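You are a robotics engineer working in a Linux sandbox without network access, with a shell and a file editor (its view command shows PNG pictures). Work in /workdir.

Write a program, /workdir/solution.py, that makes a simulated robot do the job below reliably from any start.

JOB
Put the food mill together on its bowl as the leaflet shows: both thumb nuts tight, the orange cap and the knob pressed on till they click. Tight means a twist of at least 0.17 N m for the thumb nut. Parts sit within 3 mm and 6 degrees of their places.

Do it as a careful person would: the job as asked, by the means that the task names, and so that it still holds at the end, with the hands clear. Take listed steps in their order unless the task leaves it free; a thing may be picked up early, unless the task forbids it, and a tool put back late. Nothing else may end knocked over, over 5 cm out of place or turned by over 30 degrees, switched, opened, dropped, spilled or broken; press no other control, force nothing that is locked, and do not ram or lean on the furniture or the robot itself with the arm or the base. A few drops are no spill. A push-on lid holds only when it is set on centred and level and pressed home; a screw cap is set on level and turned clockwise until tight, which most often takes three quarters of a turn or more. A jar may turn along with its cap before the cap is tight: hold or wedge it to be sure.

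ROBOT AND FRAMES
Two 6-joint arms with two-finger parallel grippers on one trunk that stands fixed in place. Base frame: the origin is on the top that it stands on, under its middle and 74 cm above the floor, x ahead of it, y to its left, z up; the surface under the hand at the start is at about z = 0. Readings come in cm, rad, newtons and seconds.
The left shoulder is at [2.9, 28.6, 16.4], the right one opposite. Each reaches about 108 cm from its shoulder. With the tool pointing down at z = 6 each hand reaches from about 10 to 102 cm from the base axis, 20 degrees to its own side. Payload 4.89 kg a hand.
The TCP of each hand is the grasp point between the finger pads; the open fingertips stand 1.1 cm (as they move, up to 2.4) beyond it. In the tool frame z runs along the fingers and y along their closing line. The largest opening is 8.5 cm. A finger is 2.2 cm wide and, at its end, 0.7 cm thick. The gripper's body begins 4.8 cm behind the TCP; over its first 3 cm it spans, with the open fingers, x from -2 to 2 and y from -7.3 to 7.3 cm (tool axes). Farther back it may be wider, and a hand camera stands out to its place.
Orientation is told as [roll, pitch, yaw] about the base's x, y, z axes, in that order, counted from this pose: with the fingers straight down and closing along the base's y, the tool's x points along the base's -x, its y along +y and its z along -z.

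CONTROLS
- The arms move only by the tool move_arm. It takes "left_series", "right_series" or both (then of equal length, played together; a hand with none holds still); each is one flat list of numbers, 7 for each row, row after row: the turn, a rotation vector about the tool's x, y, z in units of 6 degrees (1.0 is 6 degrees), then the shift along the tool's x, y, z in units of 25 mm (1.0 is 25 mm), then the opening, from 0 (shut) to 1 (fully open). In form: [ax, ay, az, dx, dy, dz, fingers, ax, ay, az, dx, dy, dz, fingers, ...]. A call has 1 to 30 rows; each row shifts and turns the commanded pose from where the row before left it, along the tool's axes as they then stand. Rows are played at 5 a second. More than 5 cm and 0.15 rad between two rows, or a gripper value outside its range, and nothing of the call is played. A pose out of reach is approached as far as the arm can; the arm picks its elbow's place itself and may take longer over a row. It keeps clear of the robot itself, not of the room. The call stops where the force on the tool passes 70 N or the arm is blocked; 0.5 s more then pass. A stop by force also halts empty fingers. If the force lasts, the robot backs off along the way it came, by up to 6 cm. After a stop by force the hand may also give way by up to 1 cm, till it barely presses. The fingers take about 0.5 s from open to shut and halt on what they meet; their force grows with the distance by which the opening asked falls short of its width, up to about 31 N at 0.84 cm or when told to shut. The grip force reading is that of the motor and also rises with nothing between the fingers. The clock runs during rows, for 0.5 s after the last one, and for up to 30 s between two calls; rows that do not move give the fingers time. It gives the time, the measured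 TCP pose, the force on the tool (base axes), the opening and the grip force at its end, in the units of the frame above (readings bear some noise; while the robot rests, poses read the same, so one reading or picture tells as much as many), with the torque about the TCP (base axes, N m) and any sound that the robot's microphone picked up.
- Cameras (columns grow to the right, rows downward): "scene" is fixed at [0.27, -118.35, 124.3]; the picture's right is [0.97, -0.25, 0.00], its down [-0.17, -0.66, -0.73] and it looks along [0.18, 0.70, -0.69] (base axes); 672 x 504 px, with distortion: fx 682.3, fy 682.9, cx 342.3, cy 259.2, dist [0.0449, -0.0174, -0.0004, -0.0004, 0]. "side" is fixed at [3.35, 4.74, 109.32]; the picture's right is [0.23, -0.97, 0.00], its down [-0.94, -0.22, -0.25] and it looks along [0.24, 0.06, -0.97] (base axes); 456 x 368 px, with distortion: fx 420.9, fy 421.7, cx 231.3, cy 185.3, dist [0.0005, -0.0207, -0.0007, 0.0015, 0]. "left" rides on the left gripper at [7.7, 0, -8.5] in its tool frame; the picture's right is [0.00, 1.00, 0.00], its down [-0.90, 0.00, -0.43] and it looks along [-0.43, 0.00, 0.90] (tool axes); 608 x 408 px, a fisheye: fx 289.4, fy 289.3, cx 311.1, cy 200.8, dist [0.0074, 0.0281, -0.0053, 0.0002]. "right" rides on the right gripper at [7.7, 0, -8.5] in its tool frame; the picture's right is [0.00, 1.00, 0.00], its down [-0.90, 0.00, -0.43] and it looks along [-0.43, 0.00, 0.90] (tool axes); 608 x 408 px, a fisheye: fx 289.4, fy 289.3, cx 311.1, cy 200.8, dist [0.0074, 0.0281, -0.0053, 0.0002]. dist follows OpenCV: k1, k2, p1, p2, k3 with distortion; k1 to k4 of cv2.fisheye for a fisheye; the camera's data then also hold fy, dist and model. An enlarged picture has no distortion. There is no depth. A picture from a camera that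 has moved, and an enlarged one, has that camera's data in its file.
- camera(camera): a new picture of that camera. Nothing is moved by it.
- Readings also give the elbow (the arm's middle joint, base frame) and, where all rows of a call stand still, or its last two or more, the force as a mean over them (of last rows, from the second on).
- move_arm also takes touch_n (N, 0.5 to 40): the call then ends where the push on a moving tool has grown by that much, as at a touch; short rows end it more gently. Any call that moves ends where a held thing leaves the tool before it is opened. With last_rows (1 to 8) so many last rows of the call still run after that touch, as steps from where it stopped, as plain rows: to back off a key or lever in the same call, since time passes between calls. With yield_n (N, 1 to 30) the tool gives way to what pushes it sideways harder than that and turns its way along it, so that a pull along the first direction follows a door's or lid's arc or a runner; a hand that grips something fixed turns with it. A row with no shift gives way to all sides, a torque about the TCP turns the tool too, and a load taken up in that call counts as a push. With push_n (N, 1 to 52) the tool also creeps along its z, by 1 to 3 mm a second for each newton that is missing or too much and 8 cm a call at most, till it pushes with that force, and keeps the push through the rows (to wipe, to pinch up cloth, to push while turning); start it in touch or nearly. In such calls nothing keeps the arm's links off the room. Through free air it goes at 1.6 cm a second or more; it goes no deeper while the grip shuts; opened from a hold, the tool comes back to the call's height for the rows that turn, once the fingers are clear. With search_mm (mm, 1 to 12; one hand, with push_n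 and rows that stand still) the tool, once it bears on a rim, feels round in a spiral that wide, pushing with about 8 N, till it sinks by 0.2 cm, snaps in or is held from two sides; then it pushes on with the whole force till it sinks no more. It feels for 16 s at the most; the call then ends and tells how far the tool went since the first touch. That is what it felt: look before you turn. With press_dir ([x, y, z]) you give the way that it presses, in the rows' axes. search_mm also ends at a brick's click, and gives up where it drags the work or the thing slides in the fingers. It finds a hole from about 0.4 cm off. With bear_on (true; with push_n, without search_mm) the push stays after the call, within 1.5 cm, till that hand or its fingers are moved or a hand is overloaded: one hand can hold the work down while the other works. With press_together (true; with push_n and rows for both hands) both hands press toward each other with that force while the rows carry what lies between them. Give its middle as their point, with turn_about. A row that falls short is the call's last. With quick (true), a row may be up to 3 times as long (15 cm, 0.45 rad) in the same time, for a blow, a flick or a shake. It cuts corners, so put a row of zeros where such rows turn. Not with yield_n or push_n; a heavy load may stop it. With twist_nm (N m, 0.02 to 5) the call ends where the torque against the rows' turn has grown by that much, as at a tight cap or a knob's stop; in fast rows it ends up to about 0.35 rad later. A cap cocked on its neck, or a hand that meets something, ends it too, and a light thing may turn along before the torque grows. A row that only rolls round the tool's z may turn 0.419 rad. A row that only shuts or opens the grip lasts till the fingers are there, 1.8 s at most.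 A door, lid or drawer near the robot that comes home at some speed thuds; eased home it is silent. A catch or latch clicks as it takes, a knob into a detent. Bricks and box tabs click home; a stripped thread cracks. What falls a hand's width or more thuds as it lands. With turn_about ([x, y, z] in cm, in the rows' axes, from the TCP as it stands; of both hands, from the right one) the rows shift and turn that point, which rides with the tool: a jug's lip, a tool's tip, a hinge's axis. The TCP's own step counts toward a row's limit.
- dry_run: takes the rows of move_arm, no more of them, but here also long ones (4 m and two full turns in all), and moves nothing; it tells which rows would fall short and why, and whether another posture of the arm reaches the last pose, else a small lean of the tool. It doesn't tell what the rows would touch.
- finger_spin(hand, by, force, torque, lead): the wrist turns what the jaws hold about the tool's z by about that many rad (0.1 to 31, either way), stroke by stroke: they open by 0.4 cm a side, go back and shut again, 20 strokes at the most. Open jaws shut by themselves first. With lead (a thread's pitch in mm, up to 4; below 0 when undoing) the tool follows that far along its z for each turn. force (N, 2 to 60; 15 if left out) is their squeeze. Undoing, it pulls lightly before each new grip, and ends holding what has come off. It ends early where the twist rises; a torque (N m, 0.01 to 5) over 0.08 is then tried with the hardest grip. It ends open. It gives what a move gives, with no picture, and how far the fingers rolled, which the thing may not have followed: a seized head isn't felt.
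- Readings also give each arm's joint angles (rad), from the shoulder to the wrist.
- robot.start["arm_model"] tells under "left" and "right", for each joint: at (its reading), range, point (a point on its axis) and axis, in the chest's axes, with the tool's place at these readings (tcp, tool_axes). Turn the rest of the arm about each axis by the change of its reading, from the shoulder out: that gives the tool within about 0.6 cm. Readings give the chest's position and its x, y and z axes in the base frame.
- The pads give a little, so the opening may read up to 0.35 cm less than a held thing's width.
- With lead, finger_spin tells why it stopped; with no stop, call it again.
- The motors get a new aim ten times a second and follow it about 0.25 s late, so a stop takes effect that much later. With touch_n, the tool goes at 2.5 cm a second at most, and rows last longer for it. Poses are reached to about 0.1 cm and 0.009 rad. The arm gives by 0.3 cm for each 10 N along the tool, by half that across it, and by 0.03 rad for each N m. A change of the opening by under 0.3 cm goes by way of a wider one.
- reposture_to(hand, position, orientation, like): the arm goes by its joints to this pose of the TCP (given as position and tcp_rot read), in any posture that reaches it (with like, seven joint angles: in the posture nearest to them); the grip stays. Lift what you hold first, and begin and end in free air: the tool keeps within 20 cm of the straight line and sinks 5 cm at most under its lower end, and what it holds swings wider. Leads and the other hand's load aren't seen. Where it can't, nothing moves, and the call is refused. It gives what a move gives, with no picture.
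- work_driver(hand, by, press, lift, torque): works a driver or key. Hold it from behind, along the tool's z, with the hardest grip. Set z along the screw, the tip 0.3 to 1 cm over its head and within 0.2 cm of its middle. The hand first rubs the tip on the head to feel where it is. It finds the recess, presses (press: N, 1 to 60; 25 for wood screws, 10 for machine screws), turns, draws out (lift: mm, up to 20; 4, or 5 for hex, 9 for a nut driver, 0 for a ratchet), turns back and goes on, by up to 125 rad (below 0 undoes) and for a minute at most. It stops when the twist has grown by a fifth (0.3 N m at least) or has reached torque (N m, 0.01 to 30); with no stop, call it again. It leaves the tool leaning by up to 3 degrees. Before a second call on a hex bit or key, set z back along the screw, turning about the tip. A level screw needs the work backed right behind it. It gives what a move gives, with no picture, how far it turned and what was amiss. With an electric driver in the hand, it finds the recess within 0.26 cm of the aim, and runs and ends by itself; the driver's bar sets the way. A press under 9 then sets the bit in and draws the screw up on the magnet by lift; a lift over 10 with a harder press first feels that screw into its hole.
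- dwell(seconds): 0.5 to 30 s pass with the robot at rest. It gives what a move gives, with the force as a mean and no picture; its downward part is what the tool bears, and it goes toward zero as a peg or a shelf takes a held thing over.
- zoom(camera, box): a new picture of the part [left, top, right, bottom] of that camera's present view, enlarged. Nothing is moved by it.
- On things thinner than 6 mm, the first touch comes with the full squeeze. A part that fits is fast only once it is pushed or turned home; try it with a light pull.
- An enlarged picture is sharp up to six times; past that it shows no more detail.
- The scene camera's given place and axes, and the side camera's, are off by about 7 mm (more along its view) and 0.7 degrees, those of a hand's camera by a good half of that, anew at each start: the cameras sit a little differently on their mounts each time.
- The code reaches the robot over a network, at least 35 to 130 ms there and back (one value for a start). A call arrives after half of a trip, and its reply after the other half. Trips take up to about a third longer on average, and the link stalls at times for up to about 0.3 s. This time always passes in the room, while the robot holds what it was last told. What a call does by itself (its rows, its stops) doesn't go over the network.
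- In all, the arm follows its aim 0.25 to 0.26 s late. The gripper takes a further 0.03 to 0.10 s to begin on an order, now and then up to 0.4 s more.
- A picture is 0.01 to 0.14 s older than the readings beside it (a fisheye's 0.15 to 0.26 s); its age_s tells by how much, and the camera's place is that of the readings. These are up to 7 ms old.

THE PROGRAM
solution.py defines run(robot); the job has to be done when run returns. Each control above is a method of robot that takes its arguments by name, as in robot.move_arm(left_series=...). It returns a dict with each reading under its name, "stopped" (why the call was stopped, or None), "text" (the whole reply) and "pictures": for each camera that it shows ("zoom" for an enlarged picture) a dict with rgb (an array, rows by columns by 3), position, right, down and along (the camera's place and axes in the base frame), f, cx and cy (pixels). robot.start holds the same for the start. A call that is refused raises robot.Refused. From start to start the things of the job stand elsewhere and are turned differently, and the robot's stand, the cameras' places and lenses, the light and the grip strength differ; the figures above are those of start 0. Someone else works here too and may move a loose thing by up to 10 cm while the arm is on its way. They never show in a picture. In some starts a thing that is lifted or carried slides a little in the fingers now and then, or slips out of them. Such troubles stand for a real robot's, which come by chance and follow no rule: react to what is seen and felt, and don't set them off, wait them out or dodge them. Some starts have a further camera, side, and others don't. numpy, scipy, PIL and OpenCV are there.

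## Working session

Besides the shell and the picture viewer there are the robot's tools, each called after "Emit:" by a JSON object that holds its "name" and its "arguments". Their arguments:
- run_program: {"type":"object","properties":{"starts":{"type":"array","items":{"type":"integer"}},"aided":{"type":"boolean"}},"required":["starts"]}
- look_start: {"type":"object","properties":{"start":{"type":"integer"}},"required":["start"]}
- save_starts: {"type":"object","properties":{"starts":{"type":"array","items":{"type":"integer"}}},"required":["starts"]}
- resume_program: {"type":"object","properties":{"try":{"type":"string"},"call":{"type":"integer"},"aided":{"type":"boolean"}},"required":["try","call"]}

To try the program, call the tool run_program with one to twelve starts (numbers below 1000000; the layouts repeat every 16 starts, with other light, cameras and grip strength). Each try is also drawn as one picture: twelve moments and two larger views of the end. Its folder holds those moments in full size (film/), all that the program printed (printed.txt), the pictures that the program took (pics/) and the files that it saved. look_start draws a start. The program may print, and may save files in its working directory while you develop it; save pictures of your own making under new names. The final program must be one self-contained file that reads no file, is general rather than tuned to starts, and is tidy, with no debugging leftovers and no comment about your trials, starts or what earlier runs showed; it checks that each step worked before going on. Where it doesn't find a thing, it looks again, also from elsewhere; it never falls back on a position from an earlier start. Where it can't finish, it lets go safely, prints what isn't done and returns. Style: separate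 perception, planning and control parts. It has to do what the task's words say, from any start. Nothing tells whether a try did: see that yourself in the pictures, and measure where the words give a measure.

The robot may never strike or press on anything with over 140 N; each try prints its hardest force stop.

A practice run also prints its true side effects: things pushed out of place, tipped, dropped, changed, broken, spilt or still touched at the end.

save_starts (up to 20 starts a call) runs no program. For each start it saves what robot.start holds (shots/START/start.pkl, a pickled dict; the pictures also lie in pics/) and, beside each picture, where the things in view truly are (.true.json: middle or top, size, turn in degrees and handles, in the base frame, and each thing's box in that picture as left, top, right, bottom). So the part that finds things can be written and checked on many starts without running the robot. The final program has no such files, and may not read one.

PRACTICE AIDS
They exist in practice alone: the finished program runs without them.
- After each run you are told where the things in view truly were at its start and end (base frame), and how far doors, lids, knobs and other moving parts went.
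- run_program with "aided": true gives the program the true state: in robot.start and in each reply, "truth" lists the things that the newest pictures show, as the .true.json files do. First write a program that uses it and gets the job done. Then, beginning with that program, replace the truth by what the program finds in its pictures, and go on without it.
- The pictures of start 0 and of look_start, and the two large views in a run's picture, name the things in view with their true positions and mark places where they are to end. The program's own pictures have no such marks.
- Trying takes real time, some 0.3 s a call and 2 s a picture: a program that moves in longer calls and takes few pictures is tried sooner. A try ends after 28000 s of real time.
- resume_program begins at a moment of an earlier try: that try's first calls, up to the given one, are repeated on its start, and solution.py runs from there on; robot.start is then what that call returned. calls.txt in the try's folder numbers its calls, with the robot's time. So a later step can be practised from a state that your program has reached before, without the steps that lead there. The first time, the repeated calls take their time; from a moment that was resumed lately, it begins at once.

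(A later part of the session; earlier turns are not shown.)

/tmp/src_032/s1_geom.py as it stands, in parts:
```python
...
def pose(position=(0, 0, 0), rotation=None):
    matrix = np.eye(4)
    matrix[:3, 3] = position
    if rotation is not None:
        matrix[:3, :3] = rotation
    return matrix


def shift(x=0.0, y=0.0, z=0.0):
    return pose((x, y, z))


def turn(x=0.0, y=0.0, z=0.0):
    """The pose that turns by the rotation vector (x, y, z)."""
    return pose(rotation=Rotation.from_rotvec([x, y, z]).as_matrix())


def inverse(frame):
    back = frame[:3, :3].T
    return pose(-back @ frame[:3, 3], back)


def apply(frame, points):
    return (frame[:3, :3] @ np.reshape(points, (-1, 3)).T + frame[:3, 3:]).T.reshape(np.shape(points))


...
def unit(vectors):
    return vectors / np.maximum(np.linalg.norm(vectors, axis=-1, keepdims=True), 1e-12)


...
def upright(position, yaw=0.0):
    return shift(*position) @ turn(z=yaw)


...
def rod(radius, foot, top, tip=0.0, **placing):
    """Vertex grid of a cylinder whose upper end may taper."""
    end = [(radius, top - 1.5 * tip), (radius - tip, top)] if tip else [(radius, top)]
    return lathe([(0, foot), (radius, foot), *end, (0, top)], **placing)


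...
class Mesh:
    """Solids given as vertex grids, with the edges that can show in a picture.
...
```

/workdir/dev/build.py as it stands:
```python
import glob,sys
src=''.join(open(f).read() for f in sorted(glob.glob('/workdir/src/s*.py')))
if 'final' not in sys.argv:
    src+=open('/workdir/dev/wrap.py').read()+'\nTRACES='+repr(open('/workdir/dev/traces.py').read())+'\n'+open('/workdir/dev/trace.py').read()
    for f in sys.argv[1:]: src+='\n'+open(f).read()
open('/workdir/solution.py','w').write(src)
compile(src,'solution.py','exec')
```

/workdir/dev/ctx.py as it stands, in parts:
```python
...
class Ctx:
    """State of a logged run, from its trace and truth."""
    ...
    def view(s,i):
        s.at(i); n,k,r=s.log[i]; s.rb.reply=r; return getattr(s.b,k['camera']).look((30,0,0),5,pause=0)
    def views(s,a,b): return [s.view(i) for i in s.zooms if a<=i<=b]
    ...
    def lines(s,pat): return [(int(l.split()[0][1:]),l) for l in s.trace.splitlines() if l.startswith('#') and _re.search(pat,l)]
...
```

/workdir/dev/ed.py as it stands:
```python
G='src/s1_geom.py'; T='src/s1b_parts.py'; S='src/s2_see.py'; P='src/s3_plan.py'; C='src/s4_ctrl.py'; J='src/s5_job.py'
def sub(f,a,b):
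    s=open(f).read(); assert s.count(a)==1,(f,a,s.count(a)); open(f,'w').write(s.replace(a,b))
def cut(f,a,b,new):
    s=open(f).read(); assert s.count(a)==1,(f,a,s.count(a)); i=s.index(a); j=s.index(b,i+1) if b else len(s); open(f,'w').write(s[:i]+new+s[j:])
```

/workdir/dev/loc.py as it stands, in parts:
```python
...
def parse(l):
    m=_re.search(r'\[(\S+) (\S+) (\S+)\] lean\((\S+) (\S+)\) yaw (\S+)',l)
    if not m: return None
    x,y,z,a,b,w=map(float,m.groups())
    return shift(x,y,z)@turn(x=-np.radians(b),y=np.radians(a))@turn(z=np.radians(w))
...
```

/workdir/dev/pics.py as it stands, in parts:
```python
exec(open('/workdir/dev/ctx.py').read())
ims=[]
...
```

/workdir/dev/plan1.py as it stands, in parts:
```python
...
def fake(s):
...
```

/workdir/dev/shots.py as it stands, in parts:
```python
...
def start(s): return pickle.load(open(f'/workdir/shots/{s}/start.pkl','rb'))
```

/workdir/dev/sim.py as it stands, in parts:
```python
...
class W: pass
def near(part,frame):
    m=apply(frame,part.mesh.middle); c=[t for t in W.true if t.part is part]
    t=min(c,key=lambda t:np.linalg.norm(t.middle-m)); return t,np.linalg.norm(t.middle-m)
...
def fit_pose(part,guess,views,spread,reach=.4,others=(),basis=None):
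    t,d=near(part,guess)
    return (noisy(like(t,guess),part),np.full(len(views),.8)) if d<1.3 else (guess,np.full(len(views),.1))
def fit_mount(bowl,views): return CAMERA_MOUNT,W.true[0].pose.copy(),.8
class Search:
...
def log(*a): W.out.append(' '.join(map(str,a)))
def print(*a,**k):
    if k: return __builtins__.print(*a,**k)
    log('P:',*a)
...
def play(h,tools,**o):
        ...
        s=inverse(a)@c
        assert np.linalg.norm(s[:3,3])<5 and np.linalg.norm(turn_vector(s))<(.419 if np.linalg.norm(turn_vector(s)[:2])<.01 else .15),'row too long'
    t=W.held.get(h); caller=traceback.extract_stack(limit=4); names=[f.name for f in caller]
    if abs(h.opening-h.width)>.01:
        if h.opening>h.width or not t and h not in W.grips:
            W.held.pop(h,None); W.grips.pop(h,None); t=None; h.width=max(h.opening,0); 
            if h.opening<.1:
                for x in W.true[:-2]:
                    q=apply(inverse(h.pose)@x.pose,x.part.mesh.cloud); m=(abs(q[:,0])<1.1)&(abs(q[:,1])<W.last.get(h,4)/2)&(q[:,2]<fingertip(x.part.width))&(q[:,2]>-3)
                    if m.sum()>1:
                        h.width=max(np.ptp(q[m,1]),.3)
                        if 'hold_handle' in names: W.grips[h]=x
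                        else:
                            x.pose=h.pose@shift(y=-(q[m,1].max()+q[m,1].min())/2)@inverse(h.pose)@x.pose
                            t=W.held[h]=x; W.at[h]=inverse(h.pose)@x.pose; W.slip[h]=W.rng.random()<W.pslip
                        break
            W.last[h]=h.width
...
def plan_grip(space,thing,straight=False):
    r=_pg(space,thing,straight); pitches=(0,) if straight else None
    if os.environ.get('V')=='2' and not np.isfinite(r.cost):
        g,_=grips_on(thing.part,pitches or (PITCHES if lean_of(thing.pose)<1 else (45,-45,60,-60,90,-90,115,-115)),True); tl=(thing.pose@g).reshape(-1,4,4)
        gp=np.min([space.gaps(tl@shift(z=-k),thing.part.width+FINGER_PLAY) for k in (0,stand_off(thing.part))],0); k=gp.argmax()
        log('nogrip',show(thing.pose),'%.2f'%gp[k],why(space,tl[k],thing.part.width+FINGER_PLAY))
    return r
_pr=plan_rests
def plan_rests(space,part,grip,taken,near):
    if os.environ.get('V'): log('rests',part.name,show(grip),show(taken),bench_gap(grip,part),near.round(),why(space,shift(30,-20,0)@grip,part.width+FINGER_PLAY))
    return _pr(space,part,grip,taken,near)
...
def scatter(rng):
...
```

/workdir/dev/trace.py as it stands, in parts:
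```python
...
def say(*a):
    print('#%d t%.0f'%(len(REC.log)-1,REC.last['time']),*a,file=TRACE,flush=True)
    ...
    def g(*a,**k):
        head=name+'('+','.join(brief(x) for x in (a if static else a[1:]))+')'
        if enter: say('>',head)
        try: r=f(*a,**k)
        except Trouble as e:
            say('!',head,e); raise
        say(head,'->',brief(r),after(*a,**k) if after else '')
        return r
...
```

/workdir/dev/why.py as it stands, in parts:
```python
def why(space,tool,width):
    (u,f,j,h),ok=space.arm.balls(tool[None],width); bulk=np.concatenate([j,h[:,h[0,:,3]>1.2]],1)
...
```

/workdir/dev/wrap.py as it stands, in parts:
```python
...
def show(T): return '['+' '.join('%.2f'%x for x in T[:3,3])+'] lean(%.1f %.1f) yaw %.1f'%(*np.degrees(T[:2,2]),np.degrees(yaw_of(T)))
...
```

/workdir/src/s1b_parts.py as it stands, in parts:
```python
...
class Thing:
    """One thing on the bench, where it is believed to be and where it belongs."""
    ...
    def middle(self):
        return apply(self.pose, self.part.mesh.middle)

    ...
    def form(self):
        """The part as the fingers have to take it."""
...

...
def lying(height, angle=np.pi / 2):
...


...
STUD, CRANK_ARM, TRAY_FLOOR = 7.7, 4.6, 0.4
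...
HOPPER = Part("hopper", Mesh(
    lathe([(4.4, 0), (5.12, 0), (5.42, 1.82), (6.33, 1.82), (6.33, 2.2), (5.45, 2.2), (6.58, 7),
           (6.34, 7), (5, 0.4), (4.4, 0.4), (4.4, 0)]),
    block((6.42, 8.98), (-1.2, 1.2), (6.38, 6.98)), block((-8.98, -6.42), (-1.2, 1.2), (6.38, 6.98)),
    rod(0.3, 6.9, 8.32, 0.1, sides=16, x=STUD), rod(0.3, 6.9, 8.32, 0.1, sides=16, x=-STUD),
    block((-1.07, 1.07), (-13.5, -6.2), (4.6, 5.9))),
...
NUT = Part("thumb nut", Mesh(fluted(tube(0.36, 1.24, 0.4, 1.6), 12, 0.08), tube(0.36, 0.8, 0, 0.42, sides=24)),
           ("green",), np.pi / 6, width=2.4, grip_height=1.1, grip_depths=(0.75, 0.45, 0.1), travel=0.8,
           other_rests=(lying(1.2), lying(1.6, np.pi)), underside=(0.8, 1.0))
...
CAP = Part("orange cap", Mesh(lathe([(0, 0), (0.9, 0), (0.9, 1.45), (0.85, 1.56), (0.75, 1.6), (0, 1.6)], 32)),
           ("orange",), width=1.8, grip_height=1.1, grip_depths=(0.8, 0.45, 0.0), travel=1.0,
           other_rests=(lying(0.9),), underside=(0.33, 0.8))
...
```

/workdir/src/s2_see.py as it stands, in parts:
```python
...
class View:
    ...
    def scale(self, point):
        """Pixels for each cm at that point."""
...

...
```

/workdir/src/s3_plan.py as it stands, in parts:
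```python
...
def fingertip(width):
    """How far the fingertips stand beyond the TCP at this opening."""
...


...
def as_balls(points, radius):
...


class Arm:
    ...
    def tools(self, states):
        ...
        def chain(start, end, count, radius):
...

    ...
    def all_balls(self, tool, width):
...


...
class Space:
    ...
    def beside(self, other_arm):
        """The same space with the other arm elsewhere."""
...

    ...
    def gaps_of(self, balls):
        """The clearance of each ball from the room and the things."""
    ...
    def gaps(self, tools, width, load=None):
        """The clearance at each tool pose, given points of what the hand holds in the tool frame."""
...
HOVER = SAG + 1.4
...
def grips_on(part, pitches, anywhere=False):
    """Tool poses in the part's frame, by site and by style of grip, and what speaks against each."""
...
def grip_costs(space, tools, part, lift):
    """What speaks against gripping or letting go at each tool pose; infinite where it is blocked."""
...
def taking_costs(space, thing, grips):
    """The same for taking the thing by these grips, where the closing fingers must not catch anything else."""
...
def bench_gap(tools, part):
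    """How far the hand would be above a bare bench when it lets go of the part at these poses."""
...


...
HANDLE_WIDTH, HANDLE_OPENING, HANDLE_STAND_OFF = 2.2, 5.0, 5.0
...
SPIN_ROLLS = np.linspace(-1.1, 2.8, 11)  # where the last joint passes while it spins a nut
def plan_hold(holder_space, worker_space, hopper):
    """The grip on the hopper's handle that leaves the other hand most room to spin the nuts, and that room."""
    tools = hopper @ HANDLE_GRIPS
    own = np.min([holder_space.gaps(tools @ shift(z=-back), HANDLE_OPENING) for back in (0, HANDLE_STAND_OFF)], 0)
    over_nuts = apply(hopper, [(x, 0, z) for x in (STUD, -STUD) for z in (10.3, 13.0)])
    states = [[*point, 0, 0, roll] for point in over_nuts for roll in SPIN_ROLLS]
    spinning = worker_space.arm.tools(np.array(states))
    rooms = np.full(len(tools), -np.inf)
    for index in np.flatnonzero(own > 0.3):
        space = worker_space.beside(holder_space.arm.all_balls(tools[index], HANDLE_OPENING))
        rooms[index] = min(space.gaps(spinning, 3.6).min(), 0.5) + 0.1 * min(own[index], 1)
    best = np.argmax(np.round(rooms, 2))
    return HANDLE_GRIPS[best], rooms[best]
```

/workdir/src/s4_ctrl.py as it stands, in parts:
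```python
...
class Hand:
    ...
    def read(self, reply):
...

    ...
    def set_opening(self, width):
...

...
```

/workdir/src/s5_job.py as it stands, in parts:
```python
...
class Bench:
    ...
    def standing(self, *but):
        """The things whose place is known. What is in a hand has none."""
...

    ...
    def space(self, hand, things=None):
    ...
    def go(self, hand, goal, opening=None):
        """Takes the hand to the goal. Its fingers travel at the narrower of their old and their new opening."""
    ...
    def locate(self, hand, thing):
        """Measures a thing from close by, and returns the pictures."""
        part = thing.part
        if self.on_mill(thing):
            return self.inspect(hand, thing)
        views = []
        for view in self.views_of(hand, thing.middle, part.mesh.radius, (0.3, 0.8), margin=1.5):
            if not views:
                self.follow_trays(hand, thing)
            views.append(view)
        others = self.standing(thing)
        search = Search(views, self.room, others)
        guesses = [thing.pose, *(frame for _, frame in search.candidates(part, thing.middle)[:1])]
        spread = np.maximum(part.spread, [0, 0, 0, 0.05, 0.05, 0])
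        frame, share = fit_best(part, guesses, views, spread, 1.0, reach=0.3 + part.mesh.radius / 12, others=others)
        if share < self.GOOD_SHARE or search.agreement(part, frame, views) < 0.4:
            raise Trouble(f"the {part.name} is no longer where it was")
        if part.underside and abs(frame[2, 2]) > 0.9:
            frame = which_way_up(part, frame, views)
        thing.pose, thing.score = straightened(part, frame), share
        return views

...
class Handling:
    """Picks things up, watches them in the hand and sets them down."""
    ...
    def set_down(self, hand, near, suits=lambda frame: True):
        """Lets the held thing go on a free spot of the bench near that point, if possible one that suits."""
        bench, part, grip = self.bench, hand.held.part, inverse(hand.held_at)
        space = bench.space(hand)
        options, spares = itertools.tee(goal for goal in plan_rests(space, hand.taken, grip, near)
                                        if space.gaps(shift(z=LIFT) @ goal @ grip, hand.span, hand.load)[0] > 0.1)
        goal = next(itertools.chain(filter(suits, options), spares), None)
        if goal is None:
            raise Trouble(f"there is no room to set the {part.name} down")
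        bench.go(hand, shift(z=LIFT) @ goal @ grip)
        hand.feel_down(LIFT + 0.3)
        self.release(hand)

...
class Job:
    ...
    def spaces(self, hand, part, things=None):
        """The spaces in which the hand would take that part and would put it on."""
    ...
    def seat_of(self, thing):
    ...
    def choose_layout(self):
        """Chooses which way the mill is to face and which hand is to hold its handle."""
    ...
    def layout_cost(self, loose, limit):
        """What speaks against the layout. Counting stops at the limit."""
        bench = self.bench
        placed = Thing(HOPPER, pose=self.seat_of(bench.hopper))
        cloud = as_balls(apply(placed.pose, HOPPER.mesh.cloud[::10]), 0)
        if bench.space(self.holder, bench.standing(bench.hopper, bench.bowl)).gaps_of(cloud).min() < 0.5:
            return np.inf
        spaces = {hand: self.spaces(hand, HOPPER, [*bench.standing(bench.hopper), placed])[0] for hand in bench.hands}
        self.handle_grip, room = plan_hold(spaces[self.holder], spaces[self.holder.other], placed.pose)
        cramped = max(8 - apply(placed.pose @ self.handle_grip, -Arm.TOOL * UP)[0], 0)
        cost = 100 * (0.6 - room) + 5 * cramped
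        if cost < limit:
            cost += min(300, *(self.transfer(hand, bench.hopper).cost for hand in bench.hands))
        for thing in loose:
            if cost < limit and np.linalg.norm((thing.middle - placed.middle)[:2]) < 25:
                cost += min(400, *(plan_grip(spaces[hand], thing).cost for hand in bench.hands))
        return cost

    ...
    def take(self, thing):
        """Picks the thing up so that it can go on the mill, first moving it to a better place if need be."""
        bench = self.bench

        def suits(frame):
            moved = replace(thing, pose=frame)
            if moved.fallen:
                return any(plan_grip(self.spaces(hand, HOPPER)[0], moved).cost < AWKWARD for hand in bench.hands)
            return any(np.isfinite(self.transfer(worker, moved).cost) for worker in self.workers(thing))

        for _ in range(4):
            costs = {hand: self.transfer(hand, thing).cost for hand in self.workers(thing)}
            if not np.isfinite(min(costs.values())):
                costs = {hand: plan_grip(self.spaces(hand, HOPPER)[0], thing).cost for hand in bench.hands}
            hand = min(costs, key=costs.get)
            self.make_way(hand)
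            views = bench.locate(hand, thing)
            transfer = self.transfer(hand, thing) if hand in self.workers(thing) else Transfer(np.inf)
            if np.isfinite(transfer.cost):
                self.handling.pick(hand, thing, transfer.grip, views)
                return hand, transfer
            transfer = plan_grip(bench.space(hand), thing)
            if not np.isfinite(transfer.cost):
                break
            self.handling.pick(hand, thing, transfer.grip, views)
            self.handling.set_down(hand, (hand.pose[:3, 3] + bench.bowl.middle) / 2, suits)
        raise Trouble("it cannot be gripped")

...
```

```bash
cd /workdir; python3 - <<'E'
exec(open('dev/ed.py').read())
cut('dev/sim.py','def plan_rests(','_route=','''def plan_rests(space,taken,grip,near):
    if os.environ.get('V'): log('rests',taken.part.name,show(grip),show(taken.pose),bench_gap(grip,taken.form),near.round())
    return _pr(space,taken,grip,near)
def which_way_up(part,frame,views): return frame
''')
sub('dev/sim.py',"fingertip(x.part.width))&","fingertip(x.form.width))&")
E
cat dev/plan1.py dev/why.py | cut -c1-250; cat > dev/q.py <<'E'
exec(open('/workdir/dev/sim.py').read().split("if __name__=='__main__'")[0]); del print
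for s in (109,110,126):
    src=fake(s); W.true=src.bench.things+src.bench.trays; W.room=src.bench.room; W.room.right=-60; scatter(np.random.default_rng(s)); b=src.bench
    print(s,'back',b.room.back,[ (t.part.name[:5],t.middle.round()[:2].tolist()) for t in W.true])
    src.choose_layout(); print(src.holder.side,np.degrees(src.mill_yaw))
    for t in b.things[1:6]: t.pose=src.seat_of(t)
    wk=src.holder.other
    for t in b.things[6:9]:
        here,there=src.spaces(wk,t.part); grips,sc=grips_on(t.part,(0,)); tools=src.seat_of(t)@grips
        c=grip_costs(there,tools,t.part,t.part.travel+HOVER); print('  ',t.part.name,src.seat_of(t)[:3,3].round(),'put',c.min(),'take',taking_costs(here,t,grips).min(),'any',[plan_grip(src.spaces(h,HOPPER)[0],t).cost for h in b.hands])
        if not np.isfinite(c.min()):
            tl=tools[:,0]; g=np.min([there.gaps(shift(z=z)@tl,4.1) for z in (0,2,4.2)],0); k=g.argmax(); print('     ',g[k],[why(there,shift(z=z)@tl[k],4.1) for z in (0,4.2)])
E
OMP_NUM_THREADS=1 python3 dev/q.py
```

```text
exec(open('/workdir/dev/lib.py').read())
def fake(s):
    rb=Replay(loadlog([d for d in SURVEYS if int(d[-2:])%16==s%16][0])); job=Job(rb); b=job.bench; tr=truths(s)
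    if s%16==9:
        lg=pickle.load(open('/workdir/runs/029_start25/log.pkl','rb')); T={}
        for n,k,r in lg[:50]:
            for name in {t['name'] for t in r.get('truth') or []}:
                new=[t for t in r['truth'] if t['name']==name]
                if len(new)>=len(T.get(name,[])): T[name]=new
        tr=[(NAMES[n],tpose(t)) for n,ts in T.items() if n in NAMES for t in ts]
    for t in b.things+b.trays:
        ps=[p for q,p in tr if q is t.part]; t.pose=ps[-1 if t is b.things[7] else 0] if ps else None
    tray=b.trays[1].pose; b.room.back,b.room.left=tray[0,3]+36,tray[1,3]+90; b.room.clutter=0
    t=[t for t in shots.truth(s%16) if 'leaflet' in t['name']][0]; b.room.leaflet=upright([*t['centre'][:2],0],np.radians(t['yaw']+90))@shift(x=-9.65)
    b.room.right=min(t.middle[1]-t.part.mesh.radius for t in b.standing())-9
    for h in b.hands: h.pose=b.parking(h)
    return job
if __name__=="__main__":
  for s in map(int,sys.argv[1:]):
    job=fake(s); b=job.bench; t0=time.time(); job.choose_layout(); out=[]
    head='%d t%.0f %s yaw %.0f grip %d'%(s%16,time.time()-t0,job.holder.side,np.degrees(job.mill_yaw),np.argmin([abs(g-job.handle_grip).sum() for g in HANDLE_GRIPS]))
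    for t in b.things[1:]:
        c,h,tr=min(((lambda x:(x.cost,h,x))(job.transfer(h,t)) for h in job.workers(t)),key=lambda e:e[0])
        o='%s %s%.0f'%(t.part.name.split()[-1][:4],h.side[0],c)
        if not np.isfinite(c): o+='(stage %s)'%['%.0f'%plan_grip(job.spaces(h,HOPPER)[0],t).cost for h in b.hands]
        out.append(o); t.pose=job.seat_of(t); t.seated=True
    print(head,' '.join(out),'t%.0f'%(time.time()-t0),flush=True)
def why(space,tool,width):
    (u,f,j,h),ok=space.arm.balls(tool[None],width); bulk=np.concatenate([j,h[:,h[0,:,3]>1.2]],1)
    allb=np.concatenate([u[:,9:],f,j],1); g=space.gaps_of(allb)[0]; gh=space.gaps_of(h)[0]
    return 'ok%d roll%.1f arm %.1f@%s hand %.2f@%s self %.1f %.1f other %.1f'%(ok[0],space.arm.states(tool[None])[0,5],g.min()-.5,allb[0,g.argmin()].round(),gh.min(),h[0,gh.argmin()].round(1),ball_gaps(bulk,u)[0]-1,ball_gaps(bulk[:,j.shape[1]:],f)[0]
109 back 69.0 [('bowl', [22.0, 10.0]), ('hoppe', [29.0, 42.0]), ('sieve', [29.0, 25.0]), ('paddl', [51.0, -34.0]), ('sleev', [15.0, 21.0]), ('bridg', [30.0, -18.0]), ('thumb', [12.0, 12.0]), ('thumb', [20.0, -1.0]), ('crank', [16.0, -36.0]), ('orang', [17.0, -31.0]), ('knob', [15.0, -26.0]), ('large', [33.0, 34.0]), ('small', [33.0, -18.0])]
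right 32.0
   thumb nut [28. 14. 13.] put 0.06074867303492858 take inf any [inf, inf]
   thumb nut [15.  6. 13.] put 0.19188472128919543 take inf any [np.float64(28.561207389584716), np.float64(22.531788737860506)]
   crank [22. 10. 13.] put 3.8477092966878237 take inf any [inf, np.float64(53.25597117098512)]
110 back 74.0 [('bowl', [19.0, 17.0]), ('hoppe', [38.0, 28.0]), ('sieve', [35.0, 13.0]), ('paddl', [24.0, -11.0]), ('sleev', [33.0, -13.0]), ('bridg', [35.0, -28.0]), ('thumb', [26.0, -2.0]), ('thumb', [43.0, -12.0]), ('crank', [54.0, -33.0]), ('orang', [18.0, -6.0]), ('knob', [14.0, -27.0]), ('large', [39.0, 22.0]), ('small', [38.0, -28.0])]
right 45.0
   thumb nut [25. 22. 13.] put 0.0862705299995299 take 0.23754807578224227 any [np.float64(0.23754807578226003), np.float64(0.08159826825515724)]
   thumb nut [14. 12. 13.] put inf take 1.787404236800745 any [np.float64(1.787404236800745), np.float64(0.08320930910286156)]
      -3.0 ['ok0 roll-3.0 arm -1.6@[-5. 56. 55.  6.] hand 0.53@[15.4 13.5 13.7  0.4] self 14.0 11.0 other 4.5', 'ok0 roll-3.0 arm -3.0@[-6. 57. 54.  6.] hand 3.00@[11.2 11.  17.9  0.4] self 16.6 11.0 other 6.4']
   crank [19. 17. 13.] put inf take inf any [np.float64(31.33976795088292), np.float64(33.17804038707905)]
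      -1.1295418736371516 ['ok1 roll-1.4 arm -0.3@[-12.  54.  53.   6.] hand 1.13@[20.9 15.3 13.6  0.4] self 11.1 11.2 other 3.4', 'ok1 roll-1.4 arm -1.1@[-14.  55.  52.   6.] hand 3.00@[18.  19.3 17.8  0.4] self 12.3 11.2 other 4.0']
126 back 74.0 [('bowl', [19.0, 17.0]), ('hoppe', [38.0, 28.0]), ('sieve', [35.0, 13.0]), ('paddl', [16.0, -9.0]), ('sleev', [26.0, -30.0]), ('bridg', [35.0, -28.0]), ('thumb', [26.0, -8.0]), ('thumb', [43.0, -21.0]), ('crank', [32.0, 1.0]), ('orang', [32.0, -10.0]), ('knob', [19.0, -4.0]), ('large', [39.0, 22.0]), ('small', [38.0, -28.0])]
right 45.0
   thumb nut [25. 23. 13.] put 0.08141086750282073 take 0.14067401083698342 any [np.float64(0.14067401083698342), np.float64(0.08766279498470714)]
   thumb nut [14. 12. 13.] put inf take inf any [np.float64(24.69455735902398), np.float64(1.858033669513039)]
      -3.0 ['ok0 roll-3.0 arm -1.7@[-5. 56. 55.  6.] hand 0.53@[15.4 13.5 13.7  0.4] self 14.0 11.0 other 4.5', 'ok0 roll-3.0 arm -3.1@[-6. 57. 54.  6.] hand 3.00@[11.2 11.1 17.9  0.4] self 16.6 11.0 other 6.4']
   crank [19. 17. 13.] put inf take 39.70923326494186 any [np.float64(23.553793657713598), np.float64(20.50612935203158)]
      -1.162164810901551 ['ok1 roll1.8 arm -0.4@[-12.  54.  53.   6.] hand 1.13@[20.8 15.3 13.6  0.4] self 11.0 10.0 other 3.4', 'ok1 roll1.8 arm -1.2@[-14.  55.  52.   6.] hand 3.00@[20.3 14.8 17.8  0.4] self 12.2 10.0 other 4.0']
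```

```bash
cd /workdir; cat > /tmp/e.py <<'E'
exec(open('dev/ed.py').read())
sub(P,'''    spinning = worker_space.arm.tools(np.array(states))
''','''    spinning = worker_space.arm.tools(np.array(states))
    over_shaft = worker_space.arm.tools(np.array([[*apply(hopper, (0, 0, z)), 0, 0, 0] for z in (12, 16)]))
    working = np.concatenate([spinning, over_shaft])
''')
sub(P,"space.gaps(spinning, 3.6)","space.gaps(working, 3.6)")
sub(P,"most room to spin the nuts, and that room","most room for nuts and crank, and that room")
sub(J,"cost = 100 * (0.6 - room) + 5 * cramped","cost = 100 * (0.6 - room) + 1000 * max(-room, 0) + 5 * cramped")
sub(J,"goal = next(itertools.chain(filter(suits, options), spares), None)","goal = next(itertools.chain(filter(suits, itertools.islice(options, 90)), spares), None)")
sub(J,"            hand = min(costs, key=costs.get)\n","            hand = min(costs, key=lambda hand: (costs[hand], np.linalg.norm(thing.middle - hand.arm.base)))\n")
E
python3 /tmp/e.py; cat dev/par.sh; (OMP_NUM_THREADS=1 python3 dev/plan1.py 0 1 2 3 4 5 6 7 > /tmp/a.txt &  OMP_NUM_THREADS=1 python3 dev/plan1.py 8 9 10 11 12 13 14 15 > /tmp/b.txt; wait); cat /tmp/a.txt /tmp/b.txt | cut -c1-220; for r in runs/032*; do grep -h "choose_layout" $r/trace.txt | head -1 | sed "s|^|$r |"; done; OMP_NUM_THREADS=1 python3 dev/q.py
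```

```text
cd /workdir; s=$1; shift; (python3 $s $@ 32 33 34 35 36 37 38 39 > /tmp/a.txt 2>&1 &  python3 $s $@ 40 41 42 43 44 45 46 47 > /tmp/b.txt 2>&1; wait); cat /tmp/a.txt /tmp/b.txt
0 t13 left yaw 170 grip 0 hopp l14 disc l10 padd r11 slee r19 bar r18 nut r29 nut rinf(stage ['32', '30']) cran r36 cap r30 knob r20 t21
1 t6 left yaw 160 grip 0 hopp l10 disc l9 padd r23 slee r15 bar r18 nut rinf(stage ['72', '23']) nut r10 cran r39 cap r65 knob r22 t14
2 t56 right yaw -10 grip 0 hopp l16 disc l9 padd l20 slee r18 bar l20 nut l16 nut l23 cran l39 cap r15 knob r48 t64
3 t6 left yaw 160 grip 0 hopp l11 disc l9 padd l20 slee r16 bar r18 nut r9 nut r14 cran r44 cap r34 knob r9 t15
4 t28 right yaw 10 grip 0 hopp l16 disc l8 padd r17 slee r32 bar l21 nut l12 nut l11 cran linf(stage ['45', '14']) cap r56 knob l13 t36
5 t3 left yaw 160 grip 0 hopp l10 disc l9 padd r15 slee r18 bar r19 nut r11 nut r12 cran r36 cap r29 knob r16 t11
6 t10 left yaw 160 grip 4 hopp l16 disc l10 padd r8 slee r16 bar r18 nut rinf(stage ['34', '29']) nut r17 cran r66 cap r20 knob r15 t18
7 t3 left yaw 180 grip 0 hopp l12 disc l9 padd r18 slee r25 bar r17 nut r8 nut r10 cran r36 cap r13 knob r15 t12
8 t29 right yaw 0 grip 0 hopp l16 disc l30 padd r28 slee r29 bar l20 nut l25 nut linf(stage ['35', '36']) cran l29 cap r15 knob l41 t36
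9 t13 right yaw 20 grip 4 hopp l22 disc l30 padd r16 slee r28 bar l21 nut linf(stage ['23', '2']) nut l19 cran linf(stage ['68', '24']) cap r14 knob r37 t20
10 t4 left yaw 160 grip 0 hopp l11 disc l10 padd l17 slee l26 bar r19 nut rinf(stage ['28', '23']) nut rinf(stage ['18', '17']) cran r32 cap r25 knob r16 t15
11 t19 left yaw 170 grip 0 hopp l11 disc l32 padd r18 slee r25 bar r16 nut r8 nut r24 cran r52 cap r48 knob r10 t26
12 t46 right yaw -45 grip 0 hopp l13 disc l9 padd l16 slee r17 bar l20 nut linf(stage ['28', '42']) nut linf(stage ['38', '40']) cran linf(stage ['56', '23']) cap r13 knob r25 t55
13 t12 right yaw -10 grip 2 hopp l14 disc l9 padd r14 slee l28 bar l33 nut linf(stage ['64', '23']) nut l15 cran linf(stage ['48', '48']) cap r43 knob l21 t21
14 t29 left yaw 180 grip 0 hopp l11 disc l13 padd r37 slee l28 bar r16 nut r10 nut r18 cran r42 cap r46 knob r11 t37
15 t16 left yaw 170 grip 0 hopp l15 disc l9 padd r15 slee r13 bar r18 nut rinf(stage ['40', '23']) nut rinf(stage ['24', '25']) cran r34 cap l19 knob r14 t26
runs/032_start48 #62 t113 choose_layout() -> None left 170
runs/032_start49 #63 t114 choose_layout() -> None left 160
runs/032_start51 #63 t113 choose_layout() -> None left 160
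runs/032_start52 #62 t113 choose_layout() -> None right 10
runs/032_start55 #63 t109 choose_layout() -> None left 180
runs/032_start56 #62 t118 choose_layout() -> None right 0
runs/032_start57 #61 t115 choose_layout() -> None right 20
runs/032_start58 #63 t120 choose_layout() -> None left 160
runs/032_start60 #63 t126 choose_layout() -> None right 0
runs/032_start61 #62 t114 choose_layout() -> None right -10
runs/032_start62 #62 t116 choose_layout() -> None left 180
runs/032_start63 #62 t124 choose_layout() -> None left 170
109 back 69.0 [('bowl', [22.0, 10.0]), ('hoppe', [29.0, 42.0]), ('sieve', [29.0, 25.0]), ('paddl', [51.0, -34.0]), ('sleev', [15.0, 21.0]), ('bridg', [30.0, -18.0]), ('thumb', [12.0, 12.0]), ('thumb', [20.0, -1.0]), ('crank', [16.0, -36.0]), ('orang', [17.0, -31.0]), ('knob', [15.0, -26.0]), ('large', [33.0, 34.0]), ('small', [33.0, -18.0])]
right 32.0
   thumb nut [28. 14. 13.] put 0.06074867303492858 take inf any [inf, inf]
   thumb nut [15.  6. 13.] put 0.19188472128919543 take inf any [np.float64(28.561207389584716), np.float64(22.531788737860506)]
   crank [22. 10. 13.] put 3.8477092966878237 take inf any [inf, np.float64(53.25597117098512)]
110 back 74.0 [('bowl', [19.0, 17.0]), ('hoppe', [38.0, 28.0]), ('sieve', [35.0, 13.0]), ('paddl', [24.0, -11.0]), ('sleev', [33.0, -13.0]), ('bridg', [35.0, -28.0]), ('thumb', [26.0, -2.0]), ('thumb', [43.0, -12.0]), ('crank', [54.0, -33.0]), ('orang', [18.0, -6.0]), ('knob', [14.0, -27.0]), ('large', [39.0, 22.0]), ('small', [38.0, -28.0])]
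right 45.0
   thumb nut [25. 22. 13.] put 0.0862705299995299 take 0.23754807578224227 any [np.float64(0.23754807578226003), np.float64(0.08159826825515724)]
   thumb nut [14. 12. 13.] put inf take 1.787404236800745 any [np.float64(1.787404236800745), np.float64(0.08320930910286156)]
      -3.0 ['ok0 roll-3.0 arm -1.6@[-5. 56. 55.  6.] hand 0.53@[15.4 13.5 13.7  0.4] self 14.0 11.0 other 4.5', 'ok0 roll-3.0 arm -3.0@[-6. 57. 54.  6.] hand 3.00@[11.2 11.  17.9  0.4] self 16.6 11.0 other 6.4']
   crank [19. 17. 13.] put inf take inf any [np.float64(31.33976795088292), np.float64(33.17804038707905)]
      -1.1295418736371516 ['ok1 roll-1.4 arm -0.3@[-12.  54.  53.   6.] hand 1.13@[20.9 15.3 13.6  0.4] self 11.1 11.2 other 3.4', 'ok1 roll-1.4 arm -1.1@[-14.  55.  52.   6.] hand 3.00@[18.  19.3 17.8  0.4] self 12.3 11.2 other 4.0']
126 back 74.0 [('bowl', [19.0, 17.0]), ('hoppe', [38.0, 28.0]), ('sieve', [35.0, 13.0]), ('paddl', [16.0, -9.0]), ('sleev', [26.0, -30.0]), ('bridg', [35.0, -28.0]), ('thumb', [26.0, -8.0]), ('thumb', [43.0, -21.0]), ('crank', [32.0, 1.0]), ('orang', [32.0, -10.0]), ('knob', [19.0, -4.0]), ('large', [39.0, 22.0]), ('small', [38.0, -28.0])]
right 45.0
   thumb nut [25. 23. 13.] put 0.08141086750282073 take 0.14067401083698342 any [np.float64(0.14067401083698342), np.float64(0.08766279498470714)]
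   thumb nut [14. 12. 13.] put inf take inf any [np.float64(24.69455735902398), np.float64(1.858033669513039)]
      -3.0 ['ok0 roll-3.0 arm -1.7@[-5. 56. 55.  6.] hand 0.53@[15.4 13.5 13.7  0.4] self 14.0 11.0 other 4.5', 'ok0 roll-3.0 arm -3.1@[-6. 57. 54.  6.] hand 3.00@[11.2 11.1 17.9  0.4] self 16.6 11.0 other 6.4']
   crank [19. 17. 13.] put inf take 39.70923326494186 any [np.float64(23.553793657713598), np.float64(20.50612935203158)]
      -1.162164810901551 ['ok1 roll1.8 arm -0.4@[-12.  54.  53.   6.] hand 1.13@[20.8 15.3 13.6  0.4] self 11.0 10.0 other 3.4', 'ok1 roll1.8 arm -1.2@[-14.  55.  52.   6.] hand 3.00@[20.3 14.8 17.8  0.4] self 12.2 10.0 other 4.0']
```

```bash
cd /workdir; cat > dev/q.py <<'E'
exec(open('/workdir/dev/sim.py').read().split("if __name__=='__main__'")[0]); del print
for s in map(int,sys.argv[1:]):
    src=fake(s); W.true=src.bench.things+src.bench.trays; W.room=src.bench.room; b=src.bench
    if s>=100: W.room.right=-60; scatter(np.random.default_rng(s))
    print(s,'back',b.room.back,'left',b.room.left,[ (t.part.name[:5],t.middle.round()[:2].tolist()) for t in W.true])
    loose=b.things[2:]
    for holder in b.hands:
      for sw in (0,20,-20,45,-45,70,-70,95,-95):
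        src.holder,src.mill_yaw=holder,np.radians(sw)+np.pi*(holder is b.left)
        placed=Thing(HOPPER,pose=src.seat_of(b.hopper))
        cloud = as_balls(apply(placed.pose, HOPPER.mesh.cloud[::10]), 0)
        if b.space(holder, b.standing(b.hopper, b.bowl)).gaps_of(cloud).min() < 0.5: continue
        spaces = {hand: src.spaces(hand, HOPPER, [*b.standing(b.hopper), placed])[0] for hand in b.hands}
        g,room=plan_hold(spaces[holder], spaces[holder.other], placed.pose)
        if not np.isfinite(room): print(' ',holder.side,sw,'no hold'); continue
        ws=spaces[holder.other].beside(holder.arm.all_balls(placed.pose@g,HANDLE_OPENING))
        over_nuts = apply(placed.pose, [(x, 0, z) for x in (STUD, -STUD) for z in (10.3, 13.0)])
        tl=ws.arm.tools(np.array([[*p, 0, 0, r] for p in over_nuts for r in SPIN_ROLLS]+[[*apply(placed.pose, (0, 0, z)), 0, 0, 0] for z in (12, 16)])); gp=ws.gaps(tl,3.6); k=gp.argmin()
        print(' ',holder.side,sw,'room %.2f'%room,k,why(ws,tl[k],3.6) if room<.4 else '', 'cost %.0f'%src.layout_cost(loose,1e5))
E
(OMP_NUM_THREADS=1 python3 dev/q.py 12 > /tmp/a.txt & OMP_NUM_THREADS=1 python3 dev/q.py 110 > /tmp/b.txt; wait); cat /tmp/a.txt /tmp/b.txt | cut -c1-330
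```

```text
12 back 73.6 left 76.2 [('bowl', [38.0, 17.0]), ('hoppe', [34.0, 49.0]), ('sieve', [34.0, 33.0]), ('paddl', [22.0, 13.0]), ('sleev', [39.0, -9.0]), ('bridg', [35.0, -14.0]), ('thumb', [26.0, 21.0]), ('thumb', [34.0, 7.0]), ('crank', [18.0, -21.0]), ('orang', [36.0, -36.0]), ('knob', [46.0, 1.0]), ('large', [38.0, 41.0]), ('small
  left 0 room -2.96 22 ok1 roll-1.1 arm -3.1@[49. -1. 40.  5.] hand 1.11@[43.5 15.2 13.7  0.4] self 25.3 7.5 other 5.1 cost 3440
  left 20 room -3.04 22 ok1 roll-1.1 arm -3.1@[49.  1. 40.  5.] hand 1.29@[42.5 19.2 13.7  0.4] self 25.2 7.5 other 3.2 cost 3520
  left -20 room -2.15 22 ok1 roll-1.1 arm -2.2@[48. -4. 40.  5.] hand 1.09@[43.  12.6 13.7  0.4] self 25.3 7.5 other 8.0 cost 2515
  left 45 no hold
  left -45 no hold
  left 70 no hold
  left -70 no hold
  left 95 room 0.60 6  cost 467
  left -95 no hold
  right 0 room 0.60 0  cost 120
  right 20 room 0.60 4  cost 120
  right -20 room 0.60 2  cost 111
  right 45 no hold
  right -45 room 0.60 3  cost 87
  right 70 no hold
  right -70 no hold
  right 95 no hold
  right -95 no hold
110 back 74.0 left 62.0 [('bowl', [19.0, 17.0]), ('hoppe', [38.0, 28.0]), ('sieve', [35.0, 13.0]), ('paddl', [24.0, -11.0]), ('sleev', [33.0, -13.0]), ('bridg', [35.0, -28.0]), ('thumb', [26.0, -2.0]), ('thumb', [43.0, -12.0]), ('crank', [54.0, -33.0]), ('orang', [18.0, -6.0]), ('knob', [14.0, -27.0]), ('large', [39.0, 22.0]), (
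  left 0 no hold
  left 20 no hold
  left -20 no hold
  left 45 no hold
  left -45 room -8.00 7 ok1 roll1.6 arm 2.5@[ -5. -32.  29.   5.] hand 1.09@[13.6 20.1 13.7  0.4] self 25.3 10.6 other -8.1 cost 8872
  left 70 no hold
  left -70 room -5.22 7 ok1 roll1.6 arm 2.5@[ -5. -31.  29.   5.] hand 1.10@[15.6 22.3 13.7  0.4] self 25.3 10.6 other -5.3 cost 5824
  left 95 no hold
  left -95 no hold
  right 0 room -7.20 33 ok1 roll-1.1 arm -7.3@[-13.  61.  49.   6.] hand 3.00@[11.6 19.3 16.4  0.4] self 9.7 11.8 other 5.8 cost 8002
  right 20 room -5.51 33 ok1 roll-1.1 arm -5.6@[-9. 60. 52.  6.] hand 3.00@[12.2 16.7 16.4  0.4] self 12.6 11.8 other 6.7 cost 6140
  right -20 room -7.19 33 ok1 roll-1.1 arm -7.3@[-17.  61.  46.   6.] hand 3.00@[11.8 22.  16.4  0.4] self 7.0 11.8 other 3.1 cost 7987
  right 45 room -2.50 33 ok1 roll-1.1 arm -2.6@[-6. 57. 54.  6.] hand 2.82@[ 5.4  9.7 28.4  3.4] self 15.7 11.8 other 6.9 cost 2826
  right -45 no hold
  right 70 no hold
  right -70 no hold
  right 95 no hold
  right -95 no hold
```

```bash
cd /workdir; cat > /tmp/e.py <<'E'
exec(open('dev/ed.py').read())
cut(S,'def which_way_up(','def fit_mount(','''def which_way_round(part, frame, views):
    """The pose or the same end for end, whichever has the ring of the part's underside where the views show it."""
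    radius, middle = part.underside
    rim = replace(part, mesh=Mesh(rod(radius, 0, 0.01, sides=32)))

    def evidence(option):
        facing = np.maximum([unit(option[:3, 3] - view.eye) @ option[:3, 2] - 0.25 for view in views], 0)
        shares = fit_pose(rim, option, views, [0.03, 0.03, 0.05, 1e-3, 1e-3, 1e-3], 0.1, basis=option)[1]
        return facing @ (shares - 0.45)

    turned = frame @ lying(2 * middle, np.pi)
    return turned if evidence(turned) > evidence(frame) + 0.02 else frame


''')
sub(J,'''        if part.underside and abs(frame[2, 2]) > 0.9:
            frame = which_way_up(part, frame, views)
''','''        if part.underside:
            frame = which_way_round(part, frame, views)
''')
sub('dev/sim.py','def which_way_up','def which_way_round')
E
python3 /tmp/e.py; cat > dev/q.py <<'E'
exec(open('/workdir/dev/ctx.py').read())
def ev(part,frame,views):
    radius, middle = part.underside
    rim = replace(part, mesh=Mesh(rod(radius, 0, 0.01, sides=32))); option=frame @ lying(2 * middle, np.pi)
    return fit_pose(rim, option, views, [0.03, 0.03, 0.05, 1e-3, 1e-3, 1e-3], 0.1, basis=option)[1]
out={NUT:[],CAP:[]}
for d in sorted(glob.glob('runs/032_*')):
    c=Ctx(32,int(d.split('start')[1]))
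    for i,l in c.lines(r' locate\(\w+,(thumb nut|orange cap)\) ->'):
        part=NUT if 'thumb' in l else CAP
        m=_re.search(r'\[(\S+) (\S+) (\S+)\] lean\((\S+) (\S+)\) yaw (\S+)',l); x=list(map(float,m.groups())); f=upright(x[:3],np.radians(x[5]))
        vs=[v for v in c.views(i-4,i) if v.scale(f[:3,3])>60][-2:]
        out[part].append('%s%s'%(ev(part,f,vs).round(2),'*' if 'tilt 180' in l else ''))
for p in out: print(p.name,*out[p])
E
OMP_NUM_THREADS=1 python3 dev/q.py
```

```text
thumb nut [0.06 0.16] [0.08 0.24] [0.05 0.2 ] [0.85 0.92]* [0.82 0.55]* [0.05 0.2 ] [0.04 0.23] [0.04 0.17] [0.05 0.26] [0.04 0.21] [0.05 0.2 ] [0.06 0.21] [0.03 0.28] [0.04 0.2 ] [0.06 0.21] [0.06 0.21] [0.1  0.26] [0.08 0.23] [0.04 0.17] [0.09 0.24] [0.05 0.22] [0.05 0.23] [0.06 0.19] [0.04 0.16] [0.05 0.2 ] [0.16 0.23] [0.02 0.23] [0.04 0.21] [0.03 0.22] [0.04 0.13] [0.05 0.22] [0.05 0.2 ] [0.07 0.25] [0.05 0.19] [0.06 0.22] [0.05 0.16] [0.04 0.2 ] [0.03 0.2 ]
orange cap [0.14 0.11] [0.07 0.1 ] [0.12 0.12] [0.12 0.19] [0.16 0.16] [0.13 0.22] [0.24 0.12] [0.19 0.09] [0.15 0.11] [0.3  0.15]
```

```bash
cd /workdir; cat > dev/drop.py <<'E'

# ---- practice harness: drops parts once, to try the recovery ----
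DROP_RNG=None; DROPPED=set()
_pick=Handling.pick
def _pick_and_drop(s,hand,thing,grip,views):
    global DROP_RNG
    _pick(s,hand,thing,grip,views)
    if DROP_RNG is None: DROP_RNG=np.random.default_rng(int(abs(REC.start['left_position'][0]*100+REC.start['left_wrist_force'][0]*1000))+len(REC.log))
    if thing in DROPPED: return
    DROPPED.add(thing); r=DROP_RNG
    if r.random()>DROP_CHANCE.get(thing.part.name,0): return
    space=s.bench.space(hand); small=thing.part.mesh.radius<4
    for k in range(200):
        tilt=r.uniform(-1,1)*(1.0 if small else 0.25)
        c=apply(hand.pose@hand.held_at,thing.part.mesh.middle)
        goal=shift(*r.uniform(-3,3,2),r.uniform(2,8))@pose(c,hand.pose[:3,:3])@turn(y=tilt)@turn(x=r.uniform(-1,1)*(0.7 if small else 0.1))@inverse(pose(c,hand.pose[:3,:3]))@hand.pose
        if space.gaps(goal,hand.width+2,hand.load)[0]>1.5: break
    else: return
    s.bench.go(hand,goal); say('DROP',thing.part.name,show(hand.pose@hand.held_at))
    hand.set_opening(hand.width+1.5); hand.set_opening(0); say('DROP FAILED')
Handling.pick=_pick_and_drop
DROP_CHANCE={'sleeve':.5,'thumb nut':.7,'crank':1,'orange cap':1,'knob':.8,'sieve disc':.3,'paddle':.4,'bridge bar':.4,'hopper':.25}
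E
python3 dev/build.py dev/drop.py; bash dev/par.sh dev/sim.py 3 0.5 0 2>&1 | cut -c1-200 | grep -v "slow route\|^  $\|slipped out"
```

```text
Still running in the background as job /tmp/bash_jobs.1000/ea3b3d5dce9f (pid 6718).
```

```bash
cat /tmp/bash_jobs.1000/ea3b3d5dce9f/stdout | cut -c1-170 | tr '\n' '|' | sed 's/|==/\n==/g; s/|  /|/g' | cut -c1-700
```

```text
== 32/3 calls 1059 pics 325 rows 4182 cpu 124 left 148|slip hopper 0|slip sleeve 0|slip thumb nut 1|slip thumb nut 1|slip thumb nut 0|slip thumb nut 1|slip thumb nut 0|P: Not done: knob.
== 33/3 calls 770 pics 227 rows 3248 cpu 68 left 160|slip paddle 0|slip thumb nut 2|slip crank 0|P: crank: it cannot be gripped|P: crank: it cannot be gripped|P: crank: it cannot be gripped|P: crank: it cannot be gripped|P: crank: it cannot be gripped|P: crank: it cannot be gripped|P: Stopped: gave up on the crank.|P: Not done: crank, orange cap, knob.
== 34/3 calls 466 pics 150 rows 1684 cpu 153 right -10|slip hopper 0|slip paddle 3|slip paddle 0|slip paddle 4|slip paddle 1|P: paddle: it cannot be gripped|P: Not done: paddle, sleeve, bridge bar, thumb nut, thumb nut, crank, orange cap
== 35/3 calls 616 pics 195 rows 2385 cpu 54 left 170|slip paddle 3|slip paddle 0|slip thumb nut 0|slip thumb nut 2|P: thumb nut: it cannot be gripped|P: thumb nut: it cannot be gripped|P: thumb nut: it cannot be gripped|P: thumb nut: it cannot be gripped|P: thumb nut: it cannot be gripped|P: Stopped: gave up on the thumb nut.|P: Not done: thumb nut, thumb nut, crank, orange cap, knob.
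== 36/3 calls 800 pics 235 rows 2989 cpu 98 right 0|slip sleeve 0|slip bridge bar 0|slip bridge bar 0|slip thumb nut 1|slip thumb nut 1|slip thumb nut 0|slip thumb nut 1| "/workdir/src/s5_job.py", line 268, in pick|  tool = self.reach(hand, thing, 
== 37/3 calls 957 pics 293 rows 3612 cpu 54 left 160|slip paddle 5|slip paddle 2|HIT -0.4 ['park', 'go', 'follow'] right ok1 roll-0.3 arm 2.5@[  3. -29.  31.   5.] hand -0.35@[ 20.4 -14.9   5.3   0.6] self 8.1 12.6 other 32.9|slip paddle 0|slip paddle 4|slip paddle 4|slip thumb nut 0|slip crank 2|P: Not done: crank, orange cap, knob.
== 38/3 calls 745 pics 217 rows 3045 cpu 236 left 160|slip hopper 0|slip hopper 0|slip thumb nut 1|slip thumb nut 1|slip thumb nut 1|slip thumb nut 1|slip thumb nut 2|P: Not done: thumb nut, thumb nut, crank, orange cap, knob.
== 39/3 calls 473 pics 164 rows 1663 cpu 31 left 180|slip sieve disc 0|slip sieve disc 0|slip paddle 5|P: paddle: it cannot be gripped|P: paddle: it cannot be gripped|P: paddle: it cannot be gripped|P: paddle: it cannot be gripped|P: paddle: it cannot be gripped|P: paddle: it cannot be gripped|P: Stopped: gave up on the paddle.|P: Not done: paddle, sleeve, bridge bar, thumb nut, thumb nut, crank, orange cap, knob.
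== 40/3 calls 889 pics 257 rows 3409 cpu 209 right 0|slip sieve disc 0|slip bridge bar 0|slip bridge bar 0|slip thumb nut 0|slip thumb nut 0|P: thumb nut: it cannot be gripped|slip thumb nut 2|slip thumb nut 1|P: Not done: thumb nut, crank, orange cap, knob.
== 41/3 calls 862 pics 276 rows 3209 cpu 98 right 20|slip paddle 3|slip paddle 5|HIT -0.5 ['park', 'go', 'follow'] left ok1 roll2.4 arm 2.5@[ 8. 27. 29.  5.] hand -0.48@[28.4 30.5  7.2  0.6] self 3.5 14.7 other 23.3|slip paddle 4|slip sleeve 1|slip sleeve 1|P: sleeve: it cannot be gripped|slip sleeve 0|P: Not done: bridge bar, thumb nut, thumb nut, crank, orange cap, knob.
== 42/3 calls 834 pics 249 rows 3220 cpu 94 left 160|slip thumb nut 0|slip thumb nut 1|slip orange cap 1|slip orange cap 0|slip orange cap 0|P: orange cap: it cannot be gripped|slip orange cap 1|P: Not done: orange cap, knob.
== 43/3 calls 536 pics 180 rows 2263 cpu 58 left 170|slip hopper 0|HIT -0.1 ['park', 'go', 'follow'] left ok1 roll-0.9 arm 2.5@[-4. 33. 30.  5.] hand -0.12@[23.3 -3.8 16.5  0.6] self 25.2 10.5 other 11.8|P: hopper: it was not found|P: hopper: it was not found|HIT -0.5 ['views_of', 'go', 'follow'] right ok1 roll2.1 arm 2.5@[ -3. -30.  29.   5.] hand -0.55@[30.6  4.2 16.1  0.6] self 25.2 4.6 other 4.3|HIT -0.5 ['park', 'go', 'follow'] right ok1 roll2.1 arm 2.5@[ -3. -30.  29.   5.] hand -0.54@[30.6  4.2 16.1  0.6] self 25.2 4.5 other 4.3|P: hopper: it was not found|HIT -0.5 ['views_of', 'go', 'follow'] right ok1 roll1.0 arm 2.5@[ -5. -33.  31.   5.] hand -0.54@[32.2  1.2 17.5  0.6] self 18.6 9
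== 44/3 calls 952 pics 285 rows 3514 cpu 199 right -45|HIT -0.5 ['run', 'get_bearings', 'line'] left ok1 roll-0.0 arm 2.5@[ 2. 28. 30.  5.] hand -0.50@[50.1 27.2 41.5  3.2] self 25.1 10.8 other 17.5|slip hopper 0|slip sieve disc 0|slip sieve disc 0|slip paddle 5|slip paddle 1|slip paddle 5|slip thumb nut 2|P: Not done: thumb nut, thumb nut, crank, orange cap, knob.
== 45/3 calls 849 pics 243 rows 3229 cpu 81 right -10|slip sieve disc 0|slip thumb nut 2|slip thumb nut 0|slip thumb nut 0|slip thumb nut 2|slip thumb nut 0
== 46/3 calls 413 pics 132 rows 1610 cpu 72 left 180|slip paddle 4|HIT -0.4 ['park', 'go', 'follow'] right ok1 roll0.0 arm 0.7@[ 47. -34.  32.   5.] hand -0.45@[ 59.9 -35.1   9.8   0.6] self 16.6 10.5 other 41.0|slip paddle 2|slip paddle 1|P: paddle: it cannot be gripped|P: paddle: it cannot be gripped|P: paddle: it cannot be gripped|P: paddle: it cannot be gripped|P: Stopped: gave up on the paddle.|P: Not done: paddle, sleeve, bridge bar, thumb nut, thumb nut, crank, orange cap, knob.
== 47/3 calls 635 pics 196 rows 2376 cpu 69 left 170|slip paddle 1|slip sleeve 0|slip thumb nut 1|slip thumb nut 0|slip thumb nut 2|view: [12.  1.  1.] [ 5.99 42.   16.42] ['bring', 'take', 'locate'] ['[26.956 36.994 29.978] lean(0.0 0.0) yaw 180.0', '[27.044 -36.982 29.993] lean(0.0 0.0) yaw 180.0'|P: thumb nut: there is no room to look from|view: [12.  1.  1.] [ 5.99 42.   16.42] ['bring', 'take', 'locate'] ['[27.022 37.000 29.998] lean(0.0 0.0) yaw 180.0', '[26.978 -36.975 29.974] lean(0.0 0.0) yaw 180.0'|P: thumb nut: there is no room to look from|P: Not done: thumb nut, thumb nut, crank, orange cap, knob.|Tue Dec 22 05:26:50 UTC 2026|
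```

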